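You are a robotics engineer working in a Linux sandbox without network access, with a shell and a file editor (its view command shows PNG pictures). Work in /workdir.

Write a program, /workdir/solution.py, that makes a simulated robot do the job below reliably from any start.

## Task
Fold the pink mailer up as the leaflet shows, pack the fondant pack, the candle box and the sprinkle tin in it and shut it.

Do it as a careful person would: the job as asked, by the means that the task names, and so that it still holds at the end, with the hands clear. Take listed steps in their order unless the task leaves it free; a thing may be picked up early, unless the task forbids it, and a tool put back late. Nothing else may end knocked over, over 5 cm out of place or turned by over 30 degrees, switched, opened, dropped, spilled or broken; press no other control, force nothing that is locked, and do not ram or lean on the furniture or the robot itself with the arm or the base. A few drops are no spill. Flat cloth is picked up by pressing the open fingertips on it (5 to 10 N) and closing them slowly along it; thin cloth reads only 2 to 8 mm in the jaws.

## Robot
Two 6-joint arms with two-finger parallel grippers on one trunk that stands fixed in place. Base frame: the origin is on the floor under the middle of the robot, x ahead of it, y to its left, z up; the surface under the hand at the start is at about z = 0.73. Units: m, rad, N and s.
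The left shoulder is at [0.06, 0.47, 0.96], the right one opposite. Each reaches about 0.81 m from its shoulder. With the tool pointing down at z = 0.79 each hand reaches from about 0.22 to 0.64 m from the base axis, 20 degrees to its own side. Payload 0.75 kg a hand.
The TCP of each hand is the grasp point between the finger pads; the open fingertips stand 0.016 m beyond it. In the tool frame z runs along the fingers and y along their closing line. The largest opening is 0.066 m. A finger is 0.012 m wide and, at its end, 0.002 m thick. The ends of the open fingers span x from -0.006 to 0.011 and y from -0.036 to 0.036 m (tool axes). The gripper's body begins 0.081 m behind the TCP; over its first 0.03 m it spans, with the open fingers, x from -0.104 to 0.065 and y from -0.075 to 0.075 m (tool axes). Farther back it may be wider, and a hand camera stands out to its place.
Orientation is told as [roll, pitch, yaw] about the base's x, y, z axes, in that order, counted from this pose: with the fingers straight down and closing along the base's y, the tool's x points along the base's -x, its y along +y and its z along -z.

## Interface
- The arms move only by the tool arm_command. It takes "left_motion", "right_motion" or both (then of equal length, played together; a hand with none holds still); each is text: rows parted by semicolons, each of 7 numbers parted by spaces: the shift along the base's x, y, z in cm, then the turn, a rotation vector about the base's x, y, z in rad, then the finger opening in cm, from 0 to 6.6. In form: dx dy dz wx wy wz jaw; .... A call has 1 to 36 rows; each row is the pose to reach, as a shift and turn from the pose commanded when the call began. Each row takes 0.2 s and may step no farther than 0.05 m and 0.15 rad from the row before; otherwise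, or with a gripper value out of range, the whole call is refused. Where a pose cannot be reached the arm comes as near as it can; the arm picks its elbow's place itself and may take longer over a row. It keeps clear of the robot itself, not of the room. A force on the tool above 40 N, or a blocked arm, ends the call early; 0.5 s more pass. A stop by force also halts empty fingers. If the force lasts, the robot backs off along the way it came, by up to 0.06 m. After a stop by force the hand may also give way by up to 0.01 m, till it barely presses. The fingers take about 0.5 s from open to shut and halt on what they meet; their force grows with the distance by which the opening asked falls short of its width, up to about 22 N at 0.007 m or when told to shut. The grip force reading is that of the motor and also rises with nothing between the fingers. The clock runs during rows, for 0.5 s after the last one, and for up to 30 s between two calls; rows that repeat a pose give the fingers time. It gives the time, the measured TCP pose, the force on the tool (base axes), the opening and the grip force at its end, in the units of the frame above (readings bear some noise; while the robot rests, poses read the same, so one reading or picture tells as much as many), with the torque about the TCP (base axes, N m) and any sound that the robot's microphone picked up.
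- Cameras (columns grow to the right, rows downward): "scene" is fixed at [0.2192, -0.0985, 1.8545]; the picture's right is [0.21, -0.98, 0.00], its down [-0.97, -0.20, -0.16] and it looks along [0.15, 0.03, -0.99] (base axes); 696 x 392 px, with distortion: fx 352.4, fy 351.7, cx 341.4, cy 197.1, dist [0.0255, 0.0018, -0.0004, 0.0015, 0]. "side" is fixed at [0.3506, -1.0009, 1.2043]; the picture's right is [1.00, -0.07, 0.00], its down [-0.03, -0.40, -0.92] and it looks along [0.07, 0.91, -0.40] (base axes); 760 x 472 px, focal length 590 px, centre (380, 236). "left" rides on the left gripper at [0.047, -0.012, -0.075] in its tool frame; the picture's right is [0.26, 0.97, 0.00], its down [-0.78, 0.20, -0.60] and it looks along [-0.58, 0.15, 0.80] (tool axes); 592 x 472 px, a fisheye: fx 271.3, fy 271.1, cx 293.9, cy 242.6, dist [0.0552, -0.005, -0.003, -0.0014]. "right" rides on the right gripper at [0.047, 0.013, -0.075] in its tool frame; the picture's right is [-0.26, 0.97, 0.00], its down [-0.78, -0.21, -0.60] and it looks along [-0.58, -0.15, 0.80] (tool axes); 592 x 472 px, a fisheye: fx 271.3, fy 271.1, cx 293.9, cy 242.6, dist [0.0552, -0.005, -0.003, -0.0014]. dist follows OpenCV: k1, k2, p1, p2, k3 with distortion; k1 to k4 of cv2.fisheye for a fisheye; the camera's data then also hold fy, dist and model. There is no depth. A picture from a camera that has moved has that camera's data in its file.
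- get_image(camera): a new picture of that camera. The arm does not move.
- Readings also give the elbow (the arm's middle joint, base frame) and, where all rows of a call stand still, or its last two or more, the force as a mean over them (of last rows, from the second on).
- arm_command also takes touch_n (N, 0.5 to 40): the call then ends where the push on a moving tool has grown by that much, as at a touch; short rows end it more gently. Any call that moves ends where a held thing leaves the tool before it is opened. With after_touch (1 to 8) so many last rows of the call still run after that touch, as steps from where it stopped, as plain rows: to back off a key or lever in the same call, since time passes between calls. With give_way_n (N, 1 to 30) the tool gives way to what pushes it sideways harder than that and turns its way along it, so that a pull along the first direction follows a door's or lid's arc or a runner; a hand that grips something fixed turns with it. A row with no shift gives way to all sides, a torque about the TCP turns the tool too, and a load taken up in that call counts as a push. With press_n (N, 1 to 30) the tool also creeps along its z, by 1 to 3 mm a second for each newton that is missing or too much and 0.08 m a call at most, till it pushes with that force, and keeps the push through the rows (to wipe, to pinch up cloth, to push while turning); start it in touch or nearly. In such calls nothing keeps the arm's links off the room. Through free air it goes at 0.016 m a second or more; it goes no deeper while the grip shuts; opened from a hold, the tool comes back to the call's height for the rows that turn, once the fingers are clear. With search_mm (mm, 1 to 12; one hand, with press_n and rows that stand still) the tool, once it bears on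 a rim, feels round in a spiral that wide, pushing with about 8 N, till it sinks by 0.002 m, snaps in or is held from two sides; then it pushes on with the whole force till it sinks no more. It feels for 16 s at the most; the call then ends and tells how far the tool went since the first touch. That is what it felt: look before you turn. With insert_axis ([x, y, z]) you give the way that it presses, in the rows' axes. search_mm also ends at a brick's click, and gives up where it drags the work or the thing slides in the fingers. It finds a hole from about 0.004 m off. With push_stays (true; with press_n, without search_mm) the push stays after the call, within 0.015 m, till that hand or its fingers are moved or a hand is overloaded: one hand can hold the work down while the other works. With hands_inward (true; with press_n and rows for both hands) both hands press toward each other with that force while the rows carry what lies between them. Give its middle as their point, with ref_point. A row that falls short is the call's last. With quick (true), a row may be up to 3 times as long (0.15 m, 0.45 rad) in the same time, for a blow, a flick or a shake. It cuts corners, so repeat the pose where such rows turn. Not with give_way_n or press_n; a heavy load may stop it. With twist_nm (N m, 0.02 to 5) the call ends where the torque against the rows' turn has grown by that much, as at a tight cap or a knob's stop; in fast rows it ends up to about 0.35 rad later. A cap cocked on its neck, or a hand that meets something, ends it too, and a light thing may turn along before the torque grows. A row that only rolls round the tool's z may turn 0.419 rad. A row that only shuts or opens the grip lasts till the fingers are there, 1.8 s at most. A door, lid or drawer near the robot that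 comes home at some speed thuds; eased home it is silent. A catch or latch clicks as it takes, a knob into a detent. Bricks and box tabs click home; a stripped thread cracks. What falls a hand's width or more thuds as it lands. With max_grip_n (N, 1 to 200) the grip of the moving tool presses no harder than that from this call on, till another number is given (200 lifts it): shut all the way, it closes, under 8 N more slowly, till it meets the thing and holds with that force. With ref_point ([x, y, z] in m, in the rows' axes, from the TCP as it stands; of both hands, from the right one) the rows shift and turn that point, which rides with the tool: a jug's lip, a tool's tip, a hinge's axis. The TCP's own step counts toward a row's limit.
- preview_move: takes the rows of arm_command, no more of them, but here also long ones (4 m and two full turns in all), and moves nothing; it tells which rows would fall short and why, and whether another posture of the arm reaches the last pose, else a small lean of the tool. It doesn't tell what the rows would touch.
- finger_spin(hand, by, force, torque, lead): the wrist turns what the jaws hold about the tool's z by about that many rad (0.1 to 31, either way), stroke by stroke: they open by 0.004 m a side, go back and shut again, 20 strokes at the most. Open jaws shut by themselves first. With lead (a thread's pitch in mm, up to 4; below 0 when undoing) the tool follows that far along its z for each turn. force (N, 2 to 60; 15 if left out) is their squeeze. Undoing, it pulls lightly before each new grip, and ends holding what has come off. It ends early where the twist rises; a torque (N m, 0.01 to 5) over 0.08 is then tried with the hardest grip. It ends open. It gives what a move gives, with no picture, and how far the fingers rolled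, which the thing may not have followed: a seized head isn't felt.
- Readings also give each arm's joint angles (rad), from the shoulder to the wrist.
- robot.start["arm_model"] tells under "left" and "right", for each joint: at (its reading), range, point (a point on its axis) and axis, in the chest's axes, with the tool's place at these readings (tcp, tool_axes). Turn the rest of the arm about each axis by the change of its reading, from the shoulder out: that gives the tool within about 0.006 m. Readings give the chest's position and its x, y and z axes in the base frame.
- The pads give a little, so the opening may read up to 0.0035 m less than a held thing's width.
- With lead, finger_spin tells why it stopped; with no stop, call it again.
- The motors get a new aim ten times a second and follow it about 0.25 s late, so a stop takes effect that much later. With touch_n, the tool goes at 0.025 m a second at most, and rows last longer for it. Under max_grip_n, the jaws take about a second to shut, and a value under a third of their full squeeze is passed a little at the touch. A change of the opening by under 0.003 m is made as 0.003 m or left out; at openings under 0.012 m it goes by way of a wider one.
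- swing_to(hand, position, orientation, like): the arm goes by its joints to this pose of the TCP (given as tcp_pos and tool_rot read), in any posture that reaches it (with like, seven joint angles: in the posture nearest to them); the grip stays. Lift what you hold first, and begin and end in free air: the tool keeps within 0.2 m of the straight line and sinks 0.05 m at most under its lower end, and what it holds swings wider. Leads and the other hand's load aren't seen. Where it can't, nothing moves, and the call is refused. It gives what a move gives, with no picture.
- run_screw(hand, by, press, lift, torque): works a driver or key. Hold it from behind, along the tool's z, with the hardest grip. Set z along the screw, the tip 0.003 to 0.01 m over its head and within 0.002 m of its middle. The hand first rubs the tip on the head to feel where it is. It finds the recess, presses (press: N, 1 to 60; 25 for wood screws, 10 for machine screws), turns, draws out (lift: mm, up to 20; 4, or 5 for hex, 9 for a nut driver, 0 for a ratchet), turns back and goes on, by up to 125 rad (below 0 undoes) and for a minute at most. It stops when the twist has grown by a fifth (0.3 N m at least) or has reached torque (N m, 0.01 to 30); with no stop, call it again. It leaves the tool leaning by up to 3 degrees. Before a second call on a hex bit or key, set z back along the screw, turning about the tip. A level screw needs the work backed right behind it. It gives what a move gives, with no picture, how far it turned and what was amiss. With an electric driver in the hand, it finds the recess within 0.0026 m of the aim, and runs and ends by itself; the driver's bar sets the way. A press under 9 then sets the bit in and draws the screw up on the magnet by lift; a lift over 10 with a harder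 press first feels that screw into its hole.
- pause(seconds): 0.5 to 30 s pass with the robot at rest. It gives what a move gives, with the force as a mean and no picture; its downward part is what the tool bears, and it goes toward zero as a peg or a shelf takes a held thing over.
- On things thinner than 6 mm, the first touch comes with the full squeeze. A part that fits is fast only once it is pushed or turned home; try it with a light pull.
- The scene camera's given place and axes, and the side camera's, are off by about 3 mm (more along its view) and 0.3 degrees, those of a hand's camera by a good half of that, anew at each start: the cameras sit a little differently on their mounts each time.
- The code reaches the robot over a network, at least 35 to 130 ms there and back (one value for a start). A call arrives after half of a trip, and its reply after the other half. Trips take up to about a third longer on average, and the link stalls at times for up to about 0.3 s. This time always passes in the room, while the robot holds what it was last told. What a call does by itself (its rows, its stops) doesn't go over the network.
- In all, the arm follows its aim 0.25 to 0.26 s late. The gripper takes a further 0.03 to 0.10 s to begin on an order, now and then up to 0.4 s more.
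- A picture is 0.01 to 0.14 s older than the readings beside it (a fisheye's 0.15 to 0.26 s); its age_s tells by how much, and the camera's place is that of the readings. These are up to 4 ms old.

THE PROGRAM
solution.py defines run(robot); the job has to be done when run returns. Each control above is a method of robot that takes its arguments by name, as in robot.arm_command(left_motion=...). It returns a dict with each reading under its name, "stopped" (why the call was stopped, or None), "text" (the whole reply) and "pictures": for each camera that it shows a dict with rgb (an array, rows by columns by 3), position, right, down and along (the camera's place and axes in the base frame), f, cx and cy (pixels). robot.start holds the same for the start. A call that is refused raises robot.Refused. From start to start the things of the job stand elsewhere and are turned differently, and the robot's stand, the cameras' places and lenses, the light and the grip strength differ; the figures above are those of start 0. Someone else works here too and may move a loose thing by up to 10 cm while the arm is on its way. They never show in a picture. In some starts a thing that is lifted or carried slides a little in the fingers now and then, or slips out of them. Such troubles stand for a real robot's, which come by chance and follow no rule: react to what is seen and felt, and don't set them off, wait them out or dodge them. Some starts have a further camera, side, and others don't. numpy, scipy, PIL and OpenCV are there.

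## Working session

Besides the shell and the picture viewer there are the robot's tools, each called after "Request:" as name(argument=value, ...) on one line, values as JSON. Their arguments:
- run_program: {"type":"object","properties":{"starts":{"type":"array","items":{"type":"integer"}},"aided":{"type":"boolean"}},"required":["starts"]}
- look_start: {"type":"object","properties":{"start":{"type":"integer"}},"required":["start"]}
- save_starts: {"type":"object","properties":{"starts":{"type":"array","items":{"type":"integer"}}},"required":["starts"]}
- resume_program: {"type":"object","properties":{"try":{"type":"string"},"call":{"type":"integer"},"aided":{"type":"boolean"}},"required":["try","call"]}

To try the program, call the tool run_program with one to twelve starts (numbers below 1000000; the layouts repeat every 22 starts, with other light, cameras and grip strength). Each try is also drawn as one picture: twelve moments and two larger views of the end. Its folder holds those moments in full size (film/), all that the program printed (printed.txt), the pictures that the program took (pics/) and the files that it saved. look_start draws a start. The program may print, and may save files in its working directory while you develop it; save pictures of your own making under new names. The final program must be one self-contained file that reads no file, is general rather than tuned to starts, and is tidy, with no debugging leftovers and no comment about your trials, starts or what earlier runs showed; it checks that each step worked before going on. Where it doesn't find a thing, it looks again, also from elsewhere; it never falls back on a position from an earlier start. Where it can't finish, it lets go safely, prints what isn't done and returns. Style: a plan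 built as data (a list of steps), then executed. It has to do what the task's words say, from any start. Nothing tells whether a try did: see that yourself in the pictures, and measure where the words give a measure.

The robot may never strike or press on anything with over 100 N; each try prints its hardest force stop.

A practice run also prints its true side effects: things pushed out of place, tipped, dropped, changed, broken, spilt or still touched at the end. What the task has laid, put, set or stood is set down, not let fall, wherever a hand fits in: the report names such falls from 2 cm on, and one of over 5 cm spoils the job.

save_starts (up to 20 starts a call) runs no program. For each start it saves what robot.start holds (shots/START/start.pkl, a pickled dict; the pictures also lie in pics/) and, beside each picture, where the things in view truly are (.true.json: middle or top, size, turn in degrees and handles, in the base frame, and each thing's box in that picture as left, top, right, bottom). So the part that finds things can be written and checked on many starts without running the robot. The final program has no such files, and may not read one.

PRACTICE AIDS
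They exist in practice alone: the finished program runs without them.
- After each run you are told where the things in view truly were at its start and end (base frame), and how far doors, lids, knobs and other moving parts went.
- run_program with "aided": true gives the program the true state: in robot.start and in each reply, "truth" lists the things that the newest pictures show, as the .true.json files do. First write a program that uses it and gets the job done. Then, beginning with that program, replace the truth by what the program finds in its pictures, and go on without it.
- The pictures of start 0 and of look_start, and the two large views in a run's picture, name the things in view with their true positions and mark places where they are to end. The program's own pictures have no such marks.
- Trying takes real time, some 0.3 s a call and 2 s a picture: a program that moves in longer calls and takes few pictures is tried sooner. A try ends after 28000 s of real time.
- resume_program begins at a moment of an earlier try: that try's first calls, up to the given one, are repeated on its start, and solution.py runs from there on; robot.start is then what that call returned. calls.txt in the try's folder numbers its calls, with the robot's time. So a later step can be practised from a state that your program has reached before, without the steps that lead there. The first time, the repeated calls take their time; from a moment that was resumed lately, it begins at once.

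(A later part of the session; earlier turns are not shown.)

```bash
cd /workdir && cat src/p5.py src/dev.py e.py last.sh; cat chk.py c1.py; cat feas.py c2.py; cat lay.py
```

```text
# ---------------------------------------------------------------- the plan

Hold = namedtuple('Hold', 'hand take release arguments', defaults=(Job.let_go, ()))
Step = namedtuple('Step', 'name stand hold work arguments', defaults=((),))

FOR_BACK_WALL = Hold('left', Job.hold_flap, arguments=(-0.048, 0.125, 41))
ON_OUTER_WALL = Hold('left', Job.hold_flap, arguments=(-0.005, 0.14, 41))
ON_INNER_WALL = Hold('left', Job.hold_flap, arguments=(-0.01, 0.2, 35))
BY_BACK_WALL = Hold('left', Job.hold_back_wall, Job.let_go_of_back_wall)
ON_FINISHED_WALL = Hold('left', Job.hold_finished_wall)
ON_LEFT_RIDGE, ON_RIGHT_RIDGE = (Hold(hand, Job.hold_ridge) for hand in HANDS)

# For each stage, the places of the mailer (x, y, yaw in degrees) where both arms can work, the best first, given its
# present yaw. The blank turns easily only while it is flat, so it keeps its yaw till its front wall stands.
FLAT_YAWS = (-16, -3, 10)
ROWS = np.arange(-0.27, -0.331, -0.005)
STANDS = {
    'back wall': lambda yaw: [(0.35 - 0.0017 * yaw - dx, y, yaw) for y in ROWS for dx in (0, 0.015, 0.03)],
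    'front wall': lambda yaw: [(0.4 + 0.001 * yaw - dx, y, yaw) for y in ROWS for dx in (0, 0.008)],
    'right ears': lambda _: [(0.4 - 0.002 * more, y, 10 + more) for y in ROWS for more in (0, 6, 12)],
    'right wall': lambda _: [(0.4 - dx, y, 35 - 100 * dx) for y in ROWS[:6] for dx in (0, 0.015, 0.03)],
    'left side': lambda _: [(0.36, y, 193) for y in (-0.21, -0.22)],
    'packing': lambda _: [(x, y, 300) for x, y in ((.32, -.13), (.32, -.145), (.305, -.15), (.3, -.16), (.3, -.168))],
    'lid': lambda _: [(0.335, y, 353) for y in (-0.175, -0.185)]}

PLAN = [
    Step('find the mailer and the goods', None, None, Job.survey),
    Step('lift the back wall', 'back wall', FOR_BACK_WALL, Job.lift_back_wall),
    Step('fold the back wall up', 'back wall', ON_INNER_WALL, Job.crease_back_wall),
    Step('lift the front wall', 'front wall', ON_OUTER_WALL, Job.lift_front_wall),
    Step('fold the front wall up', 'front wall', ON_INNER_WALL, Job.crease_front_wall),
    Step('fold the right back ear in', 'right ears', ON_OUTER_WALL, Job.crease_ear, ('right', 'back')),
    Step('fold the right front ear in', 'right ears', ON_OUTER_WALL, Job.crease_ear, ('right', 'front')),
    Step('raise the right wall', 'right wall', ON_OUTER_WALL, Job.raise_outer_wall, ('right',)),
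    Step('bend the top of the right wall', 'right wall', BY_BACK_WALL, Job.crease_wall_top, ('right',)),
    Step('roll the right wall over', 'right wall', BY_BACK_WALL, Job.roll_wall_over, ('right',)),
    Step('fold the left back ear in', 'left side', ON_FINISHED_WALL, Job.crease_ear, ('left', 'back')),
    Step('fold the left front ear in', 'left side', ON_FINISHED_WALL, Job.crease_ear, ('left', 'front')),
    Step('raise the left wall', 'left side', ON_FINISHED_WALL, Job.raise_outer_wall, ('left',)),
    Step('bend the top of the left wall', 'left side', ON_FINISHED_WALL, Job.crease_wall_top, ('left',)),
    Step('roll the left wall over', 'left side', ON_FINISHED_WALL, Job.roll_wall_over, ('left',)),
    Step('pack the fondant pack', 'packing', None, Job.pack, ('fondant pack', -0.029, 0)),
    Step('pack the candle box', 'packing', None, Job.pack, ('candle box', 0.029, 0)),
    Step('pack the sprinkle tin', 'packing', None, Job.pack, ('sprinkle tin', 0, 1)),
    Step('fold the tuck flap', 'lid', ON_RIGHT_RIDGE, Job.crease_tuck, ('left',)),
    Step('fold the left wing', 'lid', ON_RIGHT_RIDGE, Job.crease_wing, ('left',)),
    Step('fold the right wing', 'lid', ON_LEFT_RIDGE, Job.crease_wing, ('right',)),
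    Step('shut the lid', 'lid', ON_LEFT_RIDGE, Job.shut_lid)]


class Foreman:
    """Carries the plan out: brings the mailer to each step's stand, has it held, and repeats what did not work."""
    TRIES = 6
    REACH = 0.708                               # of the left hand's fingertips on the table, from its shoulder

    def __init__(self, job):
        self.job, self.stand = job, None

    def gap_to_board(self, place):
        job = self.job
        x = job.tracker.x.copy()
        x[[0, 1, 3]] = place
        rots, shifts, _ = BLANK.place(x)
        points = np.einsum('nij,nj->ni', rots[BLANK.owner], BLANK.points) + shifts[BLANK.owner]
        board = block(vec(*job.board[:2], TABLE), (*BOARD[:2], 0.03), job.board[2])
        return (points @ board[:, :3].T - board[:, 3]).max(1).min()

    def best_place(self, step):
        """The first of the stand's places that is well clear of the board, or else the clearest."""
        def merit(place):
            beyond = 0
            if step.hold and step.hold.take is Job.hold_flap:
                tip = self.job.placed(pose(vec(*step.hold.arguments[:2], 0), W, U), place).tip
                beyond = max(0, np.linalg.norm((tip - self.job.rig.arms['left'].chain.points[1])[:2]) - self.REACH)
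            return min(self.gap_to_board(place), 0.025) - 10 * beyond

        return max((vec(x, y, yaw * DEG) for x, y, yaw in STANDS[step.stand](self.job.place[2] / DEG)), key=merit)

    def release(self):
        job = self.job
        if job.holding:
            job.holding.release(job, job.holding.hand)
            job.holding = None

    def bring_to_stand(self, step):
        job = self.job
        for _ in range(6):
            yaw, flat = job.place[2] / DEG, job.tracker.angle('back') < 5
            if flat and not FLAT_YAWS[0] < yaw < FLAT_YAWS[2]:
                self.release()
                if np.linalg.norm(job.place[:2] - (0.355, -0.3)) > 0.04:
                    job.drag(0.355, -0.3)
                job.swivel(FLAT_YAWS[1] * DEG)
                continue
            if not self.stand or self.stand[0] != step.stand:
                self.stand = step.stand, self.best_place(step)
            place, by_wall = self.stand[1], job.tracker.angle('front') > 55 and step.stand != 'front wall'
            slack = (0.012, 0.012, 5 * DEG if by_wall else np.inf)
            if np.all(abs(job.place - place) < np.multiply(slack, 2 if job.holding else 1)):
                return
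            self.release()
            job.park('left')
            job.carry(place) if by_wall else job.drag(*place[:2])
        raise Failed('the mailer cannot be brought to where the arms can work on it')

    def do(self, step):
        job = self.job
        if step.stand:
            self.bring_to_stand(step)
        if step.hold != job.holding:
            self.release()
            if step.hold:
                job.park(other(step.hold.hand))
                step.hold.take(job, step.hold.hand, *step.hold.arguments)
                job.holding = step.hold
        step.work(job, *step.arguments)

    def carry_out(self, plan):
        """Gives the steps that are left undone."""
        self.job.withdraw()
        for k, step in enumerate(plan):
            for tried in range(self.TRIES):
                try:
                    if tried:
                        self.job.withdraw()
                        self.job.find_mailer()
                    self.do(step)
                    break
                except (Failed, self.job.rig.robot.Refused) as trouble:
                    print('%s: %s' % (step.name, trouble))
            else:
                return plan[k:]
        self.release()
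        return []


def run(robot):
    job = Job(robot)
    undone = Foreman(job).carry_out(PLAN)
    job.withdraw()
    print('Not done: ' + ', '.join(step.name for step in undone) if undone else 'The mailer is packed and shut.')


# ---------------------------------------------------------------- dev harness
import pickle, os, traceback
np.set_printoptions(precision=1, suppress=True, linewidth=200)
LOG = open('log.txt', 'w')
def log(*a): print(*a, file=LOG, flush=True)
TRUE = {'front': 'front wall', 'back': 'back wall', 'lid': 'lid', 'tuck': 'tuck flap'}
for _s in HANDS: TRUE.update({_s + ' front ear': _s + ' front ear', _s + ' back ear': _s + ' back ear', _s + ' wing': _s + ' lid wing', _s + ' outer': _s + ' outer wall', _s + ' top': _s + ' wall top', _s + ' inner': _s + ' inner wall'})
def short(n): return ''.join(w[0] for w in n.split()) if ' ' in n else n
SEEN = set()
class DevRig(Rig):
    n = 0; verbose = True
    def call(s, control, **a):
        r = Rig.call(s, control, **a); s.n += 1; s.time = r.get('time_s') or getattr(s, 'time', 0)
        if 'left_finger_force' in r: s.last = r
        if control == 'get_image':
            for t in r.get('truth', []): s.T[t['name'].replace('pink mailer ', '')] = t; s.fresh.add(t['name'].replace('pink mailer ', ''))
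        for l in r.get('text', '').split('\n'):
            k = l.split(':')[0].strip()
            if l.strip() and not k.startswith(('left_', 'right_', 'left joints', 'right joints', 'time_s', 'chest', 'truth')) and l[:25] not in SEEN and control != 'get_image':
                log('   TEXT', s.n, l[:200])
                if not any(w in l.lower() for w in ('click', 'thud', 'sound', 'heard')): SEEN.add(l[:25])
        return r
    def trim(s, hand, *a):
        e = lambda: (s.where(hand).tip - s.goal(hand).tip) * 1000
        e0 = e(); n = s.n; Rig.trim(s, hand, *a)
        if s.verbose: log('      trim', e0, s.n - n, e())
    def view(s, camera):
        v = Rig.view(s, camera); arm = s.arms.get(camera); s.nv = getattr(s, 'nv', 0) + 1
        s.saved.append(dict(n=s.n, camera=camera, picture=v.picture, arm=arm and dict(q=arm.q, tcp=arm.tcp, rot=arm.rot, gap=arm.gap), x=s.tracker.x.copy(), cov=s.tracker.cov.copy(), T=dict(s.T)))
        return v
class Dev(Job):
    fine = False; watch = ()
    def __init__(s, robot, state=None):
        st = dict(robot.start)
        if state:
            S = pickle.load(open('/workdir/runs/' + state, 'rb')); robot.start['arm_model'] = S['model']; robot.start.setdefault('chest position', S['chest'])
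            for k, v in S['read'].items(): robot.start.setdefault(k, v)
        Job.__init__(s, robot); r = s.rig; r.__class__ = DevRig; r.T = {}; r.fresh = set(); r.saved = []; s.start = robot.start
        if state:
            s.tracker.x[:], s.tracker.cov = S['x'], S['cov']; r.n = S['n']; r.T = S['T']; s.__dict__.update(S['job'])
            for h in HANDS: r.arms[h].__dict__.update(S['arms'][h]); r.arms[h].order = Pose(*r.arms[h].order)
    def mark(s, name):
        r = s.rig
        pickle.dump(dict(model=s.start['arm_model'], chest=s.start['chest position'], read={k: v for k, v in s.start.items() if k.startswith(('left_', 'right_'))}, x=s.tracker.x, cov=s.tracker.cov, n=r.n, T=r.T,
                         job={k: v for k, v in s.__dict__.items() if k not in ('rig', 'tracker', 'start')},
                         arms={h: {k: tuple(v) if k == 'order' else v for k, v in a.__dict__.items() if k not in ('tracker', 'chain')} for h, a in r.arms.items()}), open('s%d.pkl' % r.n, 'wb'))
        log('== MARK', name, 'call', r.n, 't=%.0f' % getattr(r, 'time', 0))
    def truth(s, pics=('side',), adopt=False, tag=''):
        r = s.rig; r.fresh = set()
        for c in pics: r.call('get_image', camera=c)
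        m = r.T.get('pink mailer')
        if not m: return
        ang = {n: r.T[t]['now'] for n, t in TRUE.items() if t in r.fresh}
        log('   TRUE' + tag, '(%.3f %.3f %d)' % (*m['centre'][:2], m['yaw'] + 90), 'tilt %d' % m['tilt'] if m['tilt'] else '', ' '.join(('%s=%.1f' if s.fine else '%s=%.0f') % (short(n), d) for n, d in ang.items() if abs(d) > 5 and not (getattr(s, 'boxed', 0) and n.split()[-1] not in ('wing', 'lid', 'tuck'))))
        if adopt:
            for n, d in ang.items(): s.tracker.expect(n, d, 1.0)
    def look(s, *cameras):
        s.rig.fresh = set(); shown, ok = Job.look(s, *cameras); r = s.rig; m = r.T.get('pink mailer'); x = s.tracker.x; e = ''
        if m:
            d = np.r_[(x[:2] - m['centre'][:2]) * 1000, (x[3] / DEG - m['yaw'] + 90) % 360 - 180]
            e = (str(d) if abs(d).max() > 9 else '') + ' ' + ' '.join('%s %.0f/%.0f' % (short(n), s.tracker.angle(n), r.T[t]['now']) for n, t in TRUE.items() if t in r.fresh and (abs(s.tracker.angle(n) - r.T[t]['now']) > 4 and not (n.split()[-1] in ('top', 'inner') and r.T[t]['now'] > 75) or n in s.watch))
        if e.strip() or ok.sum() < .6 * shown.sum() or ok.sum() < 30: log('   look', '+'.join(cameras), '%d/%d' % (ok.sum(), shown.sum()), e)
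        return shown, ok
    def go(s, hand, *poses, **o):
        t = Job.go(s, hand, *poses, **o)
        if s.rig.verbose and (np.any(poses[-1].push) or o.get('pace', 1) < .015): s.show(hand)
        return t
    def show(s, hand):
        w, g = s.local(s.rig.where(hand)), s.local(s.rig.goal(hand)); a = s.rig.arms[hand]
        log('   ', hand[0], (w.tip * 1000).round(0), 'err', (w.tip - g.tip) * 1000, 'F', (turn(W, -s.tracker.x[3]) @ a.force).round(0), 'gap %.1f' % (a.gap * 1000), 'grip', s.rig.last.get(hand + '_finger_force'))
    def wait(s, t):
        Job.wait(s, t); s.truth(tag='@wait')
    def probe(s): s.truth(('side',), tag='@probe'); s.show('right')
    def begin(s):
        for h in ('right', 'left'): s.rig.anchor(h)
        for h in HANDS: s.park(h)
        hv = [s.rig.view(h) for h in HANDS]
        for v in hv: s.tracker.calibrate(v)
        v = s.rig.view('scene'); q = s.tracker.search(v); s.tracker.update(v); s.tracker.update(*hv)
def run(robot):
    j = Dev(robot, STATE)
    try: script(j)
    except Failed as e: log('FAILED', e, traceback.format_exc().split('\n')[-6:-2:2])
    except Exception: log(traceback.format_exc()[-900:])
    finally: pickle.dump(j.rig.saved, open('views.pkl', 'wb'))
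STATE = '048_start4/s526.pkl'
def script(j):
    j.rig.verbose = False; j.watch = ('lid', 'tuck', 'left wing', 'right wing'); j.fine = True; j.boxed = 1
    j.shut_lid(); j.truth(('side', 'scene', 'left')); j.mark('shut')
    j.wait(20); j.let_go('left'); j.park('left'); j.park('right'); j.truth(('side', 'scene'))
d=$(ls -d /workdir/runs/* | sort -V | tail -1); cat $d/log.txt $d/printed.txt
"""design checker: ideal execution with clearance checks.  from chk import *; j=Check(cx,cy,a); j.step(); j.report()"""
import pickle,types,sys
from scipy.spatial import cKDTree
for f in ('p1','p2','p3','p4'): exec(compile(open('/workdir/src/%s.py'%f).read(),f,'exec'))
np.set_printoptions(precision=2,suppress=True,linewidth=200)
def _box(x,y,z,d=0.008):
    g=[np.linspace(a,b,max(2,int(abs(b-a)/d)+1)) for a,b in (x,y,z)]; P=np.stack(np.meshgrid(*g,indexing='ij'),-1); m=np.ones(P.shape[:3],bool); m[1:-1,1:-1,1:-1]=0; return P[m]
PARTS={'rail':_box((-.03,.03),(-.075,.075),(-.111,-.081)),'d405':_box((-.104,-.03),(-.025,.025),(-.13,-.081)),'eye':_box((.03,.065),(-.03,.03),(-.10,-.062)),'wrist':_box((-.03,.03),(-.04,.04),(-.22,-.111))}
def cloud(gap):
    P=[];L=[]
    for s in (1,-1):
        for d in np.arange(0,0.098,0.004):
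            e=min(d,.06); t=.002+e*.38
            q=[(x,s*(gap/2+y),.016-d) for x in np.linspace(-.001-min(d*.14+max(0,d-.04)*.5,.025),.0085+e*.31,3+int(d/.008)) for y in (0,t)]; P+=q; L+=['tip' if d<.025 else 'finger']*len(q)
    for k,v in PARTS.items(): P+=list(v); L+=[k]*len(v)
    return np.array(P),np.array(L)
CL={}
TAGS={}
class Stub:
    def __init__(s): s.start=pickle.load(open('/workdir/shots/0/start.pkl','rb'))
class CRig(Rig):
    def call(s,*a,**k): return {'text':'','stopped':None}
    def where(s,h): return s.goal(h)
    def swing(s,h,o,like): s.arms[h].q=s.arms[h].aim
    def move(s,hand,goals,pace=0.04,stay=0,free=False,**o):
        arm=s.arms[hand]; last=s.goal(hand); f=sys._getframe()
        while f.f_code.co_name in ('move','go','travel','shift','<lambda>','let_go','park'): f=f.f_back
        key='%s:%d %s'%(f.f_code.co_name,f.f_lineno,hand[0]); x=s.tracker.x; self_x=x.copy()
        for g in goals:
            sh,an=apart(last,g); n=math.ceil(max(sh/.015,an/.2,.5)); x0=x.copy(); tag=TAGS.get(id(g.tip),(None,{}))[1]
            for k,p in enumerate(between(last,g,n)):
                for nm,d in tag.items(): i=BLANK.index[nm]; x[i]=x0[i]+(d*DEG-x0[i])*(k+1)/n
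                q0=arm.aim; arm.next_order(p); arm.q=arm.aim; arm.gap=arm.jaw; s.job.check(key,hand,p,tag,abs(arm.aim-q0).max())
            last=g
        return ''
class Check(Job):
    def __init__(s,cx,cy,a,**ang):
        s.rig=CRig(Stub()); s.rig.job=s; s.tracker=s.rig.tracker; s.tracker.x[[0,1,3]]=cx,cy,a*DEG; s.bad={}; s.set(**ang)
        for h,arm in s.rig.arms.items(): p=PARKED[h]; arm.q=arm.aim=arm.chain.posture(p.tip-p.rot@TIP,p.rot)
    def set(s,**ang):
        for k,d in ang.items(): s.tracker.expect(k.replace('_',' '),d,1)
    def tag(s,p,**folds): p=p._replace(tip=p.tip.copy()); TAGS[id(p.tip)]=(p,{k.replace('_',' '):v for k,v in folds.items()}); return p
    def placed(s,p,place=None):
        q=Job.placed(s,p,place)
        if id(p.tip) in TAGS: TAGS[id(q.tip)]=(q,TAGS[id(p.tip)][1])
        return q
    def look(s,*c): return np.ones(17)*50,np.ones(17)*50
    def pts(s,h):
        arm=s.rig.arms[h]; k=round(arm.jaw*200)
        if k not in CL: CL[k]=cloud(k/200)
        p,R,J,_=arm.chain.joints(arm.aim); return CL[k][0]@R.T+p,CL[k][1],np.linspace(J[2],J[4],14),J
    def check(s,key,h,p,tag,dq):
        b=s.bad.setdefault(key,{}); at=(' @%d'%list(tag.values())[0]) if tag else ''
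        def note(k,v):
            if v<b.get(k,(9e9,))[0]: b[k]=(v,at)
        arm=s.rig.arms[h]; q=arm.aim; P,L,F,J=s.pts(h); r=np.linalg.norm(J[4]-J[1]); e=np.linalg.norm(s.rig.goal(h).tip-p.tip)
        if r>.595 or e>1e-3: note('REACH',-(r+e)*1000)
        m=np.minimum(q-arm.chain.limits[:,0],arm.chain.limits[:,1]-q)
        if m.min()<.1: note('LIMIT%d'%m.argmin(),m.min()/DEG)
        if abs(q[4])<.25: note('q5',abs(q[4])/DEG)
        d=np.linalg.norm(np.maximum(np.c_[P[:,0]-.18,np.abs(P[:,2]-.803)-.03],0),axis=1)
        if d.min()<.012: note('plate-'+L[d.argmin()],d.min()*1000)
        body=(L!='tip')&(L!='finger'); d=P[body,2].min()-TABLE
        if d<.012: note('table',d*1000)
        P2,L2,F2,_=s.pts(other(h)); T=cKDTree(P); d,i=T.query(P2,distance_upper_bound=.02)
        if d.min()<.015: note('hands %s-%s'%(L[i[d.argmin()]],L2[d.argmin()]),d.min()*1000)
        d=min(T.query(F2)[0].min(),cKDTree(P2).query(F)[0].min())-.035
        if d<.015: note('forearm',d*1000)
        rots,shifts,_=BLANK.place(s.tracker.x); PP=np.vstack([P,F]); LL=np.r_[L,['forearm']*len(F)]; pad=(LL=='forearm')*.035
        for nm,pl,R,t in zip(BLANK.names,BLANK.planes,rots,shifts):
            d=(((PP-t)@R)@pl[:,:3].T-pl[:,3]).max(1)-pad; flat=abs(R[2,2])>.99 and t[2]<.74
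            d[(LL=='tip')&(flat or any(nm==k or k in nm or (k=='back' and nm in('lid','tuck')) or k[:5] in('left ','right') and k.split()[1] in('inner','outer') and nm.split()[-1] in('inner','outer','top') for k in tag))]=1
            if d.min()<(.02 if LL[d.argmin()]=="forearm" else .006): note('%s/%s'%(nm,LL[d.argmin()]),d.min()*1000)
    def report(s):
        for k,b in s.bad.items():
            if b: print(' ',k,'; '.join('%s %.0f%s'%(n,v,at) for n,(v,at) in b.items()))
        s.bad={}
from chk import *
BOX=dict(back=90,front=90,**{s+k:v for s in ('left_','right_') for k,v in dict(outer=90,top=85,inner=95,back_ear=90,front_ear=90).items()})
for c in ((.335,-.175,-7),):
  j=Check(*c,**BOX); print(c)
  try: j.hold_ridge('right'); j.crease_tuck('left',140); j.crease_wing('left',152); j.let_go('right'); j.hold_ridge('left'); j.crease_wing('right',152); j.shut_lid()
  except Failed as e: print(e)
  j.report()
"""feasibility maps: record a step's poses in the mailer frame, then IK margins over places"""
from chk import *
class Rec(Check):
    def __init__(s,**ang):
        Check.__init__(s,0,0,0,**ang); s.seg=[]; s.last={}; r=s.rig
        def travel(h,p): s.seg.append((h,[p])); s.last[h]=p
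        def move(h,goals,**o):
            seg=[g for g in s.seg if g[0]==h][-1][1]
            for g in goals:
                sh,an=apart(s.last[h],g); seg+=between(s.last[h],g,math.ceil(max(an/.3,.5))); s.last[h]=g
            return ''
        r.travel,r.move,r.goal,r.where=travel,move,(lambda h:s.last[h]),(lambda h:s.last[h]); r.trim=r.anchor=lambda *a:None; s.tracker.touch=lambda *a:None
    def take(s):
        out=[]
        for h,ps in s.seg:
            keep=[ps[0]]
            for p in ps[1:]:
                sh,an=apart(keep[-1],p)
                if sh>.02 or an>.2: keep.append(p)
            out.append((h,keep))
        s.seg=[]; return out
J=Check(.36,-.27,0); CLD={}
def margin(segs,place):
    m={}; place=vec(*place)*(1,1,DEG)
    for h,poses in segs:
        ch=J.rig.arms[h].chain; q=None
        for p in poses:
            p=Job.placed(J,moved(p,-TABLE*W),place); tcp=p.tip-p.rot@TIP
            if q is None:
                lim=ch.limits; ch.limits=np.tile([-9,9],(6,1)); q=ch.posture(tcp,p.rot); ch.limits=lim
                if q is None: return -9,h[0]+'X'
            else: q=ch.inverse(tcp,p.rot,q,steps=10)
            j=ch.joints(q)[2]; k=round(p.jaw*100); Q=(CLD.setdefault(k,cloud(k/100)[0][::3]) -TIP)@p.rot.T+p.tip if k in CLD or CLD.setdefault(k,cloud(k/100)[0][::3]) is not None else 0
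            l=np.minimum(q-ch.limits[:,0],ch.limits[:,1]-q)
            n={'s':(abs(q[4])-.15)*10,'j%d'%(l.argmin()+1):l.min()*(10 if l.argmin()>2 else 25),'r':(.598-np.linalg.norm(j[4]-j[1]))*100,
               'p':(np.linalg.norm(np.maximum(np.c_[Q[:,0]-.18,np.abs(Q[:,2]-.803)-.03],0),axis=1).min()-.012)*100}
            for k,v in n.items(): m[h[0]+k]=min(m.get(h[0]+k,9),v)
    k=min(m,key=m.get); return m[k],k
def table(steps,places):
    print(' '*18+' '.join('%-9s'%n[:9] for n in steps))
    for pl in places: print('%-18s'%str(pl).replace(' ','')+' '.join('%4.1f %-4s'%margin(sg,pl) for sg in steps.values()))
def side_steps(side):
    j=Rec(back=88,front=88); S={}
    for n,f in (('hold',(lambda:j.hold_left_wall(0,.14)) if side=='right' else j.hold_right_wall),('back ear',lambda:j.crease_ear(side,'back',148)),('front ear',lambda:j.crease_ear(side,'front',148)),('lift in',lambda:j.lift_inner_wall(side)),('raise',lambda:j.raise_outer_wall(side)),('top',lambda:j.crease_wall_top(side)),('roll',lambda:j.roll_wall_over(side))):
        f(); S[n]=j.take()
    return S
from feas import *
import sys,itertools
def stage(n):
    S={}
    if n=='A':
        r=Rec(); r.tracker.angle_=r.tracker.angle
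        r.hold_left_wall=lambda *a:None; r.let_go=lambda *a:None
        r.lift_back_wall(); S['lift']=r.take()[:1]; r.set(back=23); r.crease_back_wall(141); S['crease']=r.take()
    if n=='B':
        r=Rec(back=80); r.hold_left_wall=lambda *a:None; r.let_go=lambda *a:None
        r.lift_front_wall(); S['lift']=r.take()[:1]; r.set(front=42); r.crease_front_wall(146); S['crease']=r.take()
    if n=='C':
        r=Rec(back=78,front=84)
        for e in ('back','front'): r.crease_ear('right',e,150); S[e]=r.take()
    if n=='D':
        r=Rec(back=75,front=84,right_back_ear=90,right_front_ear=90)
        for k,f in (('in',r.lift_inner_wall),('raise',r.raise_outer_wall),('hb',lambda s:r.hold_back_wall()),('top',r.crease_wall_top),('roll',r.roll_wall_over)): f('right'); S[k]=r.take()
    return S
n=sys.argv[1]; S=stage(n); segs=sum(S.values(),[])
AS={'A':(-30,-15,0,15,30),'B':(-30,-15,0,15,30),'C':(-10,0,10,20,30),'D':(20,30,40,50)}[n]
print(n); XS=(.32,.35,.38,.41,.44)
for a in AS:
    for y in (-.27,-.32): print('%4d %.2f'%(a,y),' | '.join('%4.1f %-3s'%margin(segs,(x,y,a)) for x in XS))
import json,glob,numpy as np
def layout(n):
    T={}
    for f in glob.glob('/workdir/shots/%d/pics/*.true.json'%n):
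        d=json.load(open(f)); T.update({t['name']:t for t in (d if isinstance(d,list) else d['things'])})
    m=T['pink mailer']; b=T.get('goods board')
    if b: c=np.array(b['centre'][:2]); a=np.radians(b['yaw'])
    else:
        c=np.array(T['fondant pack']['centre'][:2]); d=np.array((T.get('candle box') or T['sprinkle tin'])['centre'][:2])-c; a=np.arctan2(d[1],d[0])+np.pi/2
    R=np.array([[np.cos(a),-np.sin(a)],[np.sin(a),np.cos(a)]])
    return T,m['centre'][:2],m['yaw']+90,c+np.array([[.065,.14],[-.065,.14],[-.065,-.14],[.065,-.14]])@R.T
if __name__=='__main__':
    for n in range(22):
        T,c,a,B=layout(n); i=np.argsort(B[:,1])[:2]; print(n,c,a,B[i].round(3).tolist(),[(k[:4],T[k]['centre'][:2]) for k in ('candle box','sprinkle tin') if k in T])
```

```bash
cd /workdir; cat src_ctx6/p4.py | sed -n 1,140p
```

```text
# ---------------------------------------------------------------- the job

SIDES = {'left': 1, 'right': -1}
ENDS = {'back': 1, 'front': -1}
EAR_STROKES = {         # the hand's azimuth, tilt and roll, the tip's height and its gap to the ear, at 0, 60 and 148 degrees
    'right back ear': ((11, 0, -11), (52, 55, 62), (225, 212, 176), (0.02, 0.022, 0.027), (0.007, 0.003, 0.004)),
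    'left back ear': ((8, 11, -14), (54, 51, 60), (220, 207, 182), (0.013, 0.017, 0.024), (0.008, 0.003, 0.005)),
    'right front ear': ((8, 8, 0), (40, 40, 42), (25, 10, -5), (0.015, 0.022, 0.028), (0.007, 0.003, 0.004)),
    'left front ear': ((8, 8, 0), (40, 40, 42), (25, 10, -5), (0.015, 0.022, 0.028), (0.007, 0.003, 0.004))}
PARKED = {'left': pose(vec(0.27, 0.22, 0.93), W, -U, OPEN), 'right': pose(vec(0.27, -0.5, 0.93), W, -U, OPEN)}


def moved(p, by):
    return p._replace(tip=p.tip + by)


def ramp(x, *knots):
    """Linear interpolation through (x, value) knots."""
    return np.interp(x, *zip(*knots))


class Job:
    """The steps of the job. Their poses are in the mailer's frame."""

    def __init__(self, robot):
        self.rig = Rig(robot)
        self.tracker = self.rig.tracker

    @property
    def place(self):
        return self.tracker.x[[0, 1, 3]]

    def placed(self, p, place=None):
        x, y, yaw = self.place if place is None else place
        rot = turn(W, yaw)
        return Pose(vec(x, y, TABLE) + rot @ p.tip, rot @ p.rot, p.jaw, rot @ p.push)

    def local(self, p):
        x = self.tracker.x
        rot = turn(W, -x[3])
        return Pose(rot @ (p.tip - vec(x[0], x[1], TABLE)), rot @ p.rot, p.jaw, rot @ p.push)

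    def spot(self, panel, u, v, w=0.0, folds=None):
        """Where a point of the flat blank is with the creases as they are, or as given."""
        x = self.tracker.x.copy()
        x[:6] = 0, 0, HALF, 0, 0, 0
        for name, degrees in (folds or {}).items():
            x[BLANK.index[name]] = degrees * DEG
        rots, shifts, _ = BLANK.place(x)
        k = BLANK.names.index(panel)
        return rots[k] @ vec(u, v, w) + shifts[k]

    def go(self, hand, *poses, **options):
        return self.rig.move(hand, [self.placed(p) for p in poses], **options)

    def travel(self, hand, *poses):
        for p in poses:
            self.rig.travel(hand, self.placed(p))

    def shift(self, hand, by, **options):
        """Lets off any push and moves by so much."""
        p = self.local(self.rig.goal(hand))._replace(push=ZERO)
        self.go(hand, p, p._replace(tip=p.tip + by), **options)

    def park(self, hand):
        self.rig.travel(hand, PARKED[hand])

    def wait(self, seconds):
        self.rig.call('pause', seconds=seconds)

    def look(self, *cameras):
        return self.tracker.update(*(self.rig.view(camera) for camera in cameras))

    # ------------------------------------------------------------ basic moves

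    def hold(self, hand, u, v, wrist, eye, jaw=0.05, force=18, height=2 * HALF):
        """Pins the blank to the table under the fingertips."""
        def at(w, push=ZERO):
            return pose(vec(u, v, w), wrist, eye, jaw, push)

        touch = height + 0.005 * math.sqrt(1 - wrist[2] ** 2)
        self.travel(hand, moved(at(touch + 0.05), 0.05 * wrist))
        self.look(hand)
        self.go(hand, at(touch + 0.014), free=True, stay=1)
        self.go(hand, at(touch), at(touch, -force * W), pace=0.008, stay=1)
        self.tracker.loosen(0.002, 0.7)

    def hold_left_wall(self, u, v):
        towards = turn(W, 15 * DEG - self.place[2] / 2) @ V
        self.hold('left', u, v, lean(towards, 41), towards)

    def hold_right_wall(self):
        """Leans on the ridge of the finished wall."""
        self.hold('left', -0.024, -0.082, lean(-V, 36), -V, 0.036, height=0.072)

    def hold_back_wall(self):
        """Pinches the back wall by its left corner, sets it upright and presses it to the table."""
        grip = pose(vec(0.058, 0.078, 0.066), lean(V, 78), -W)
        beside = moved(grip, (self.spot('back', 0.11, 0)[0] - 0.058) * U)._replace(jaw=0.06)
        self.travel('left', moved(beside, 0.08 * V + 0.03 * W))
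        self.look('left')
        self.go('left', beside, pace=0.02, stay=1, free=True)
        self.go('left', grip._replace(jaw=0.012), grip, pace=0.004, stay=3)
        self.go('left', grip._replace(push=-7 * W), stay=1)
        self.tracker.expect('back', 89, 4)
        self.tracker.loosen(0.004, 3)

    def let_go_of_back_wall(self):
        grip = self.local(self.rig.goal('left'))._replace(push=ZERO)
        self.go('left', grip, grip._replace(jaw=0.04), stay=2)
        self.shift('left', 0.08 * V + 0.03 * W, pace=0.02)

    def let_go(self, hand):
        self.shift(hand, 0.05 * (W - self.local(self.rig.goal(hand)).rot[:, 2]))

    def raise_edge(self, hand, panel, u, v, aside, at, push, to):
        """Raises a panel by pushing one fingertip against its edge, towards the crease, and rising with it.

        The finger comes down by aside from the edge. at(point, degrees) is its pose, push(degrees) its force.
        """
        def step(degrees, share=1.0, lift=0.0):
            edge = self.spot(panel, u, v, -HALF, {panel: degrees})
            inward = unit(np.cross(np.cross(hinge - edge, axis), -axis))
            p = at(edge, degrees)
            force = share * push(degrees) * inward + lift * np.cross(inward, axis)
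            return self.tag(p._replace(tip=p.tip + depth * p.rot[:, 2], push=force), **{panel: degrees})

        _, hinge, axis, _ = BLANK.panels[panel]
        now = max(self.tracker.angle(panel), 0)
        depth = np.clip(self.spot(panel, u, v, -HALF)[2], 0, 0.007)
        met = step(now, 0)
        start, beside = moved(met, aside), moved(met, -0.003 * unit(step(now).push * (1, 1, 0)))
        self.travel(hand, moved(start, 0.07 * W))
        self.look(hand)
        self.go(hand, moved(start, (0.012 + depth) * W), free=True, stay=2)
        self.look(hand)
        if depth < 0.007:
            self.go(hand, start, start._replace(push=-7 * W), pace=0.004, stay=2)
```

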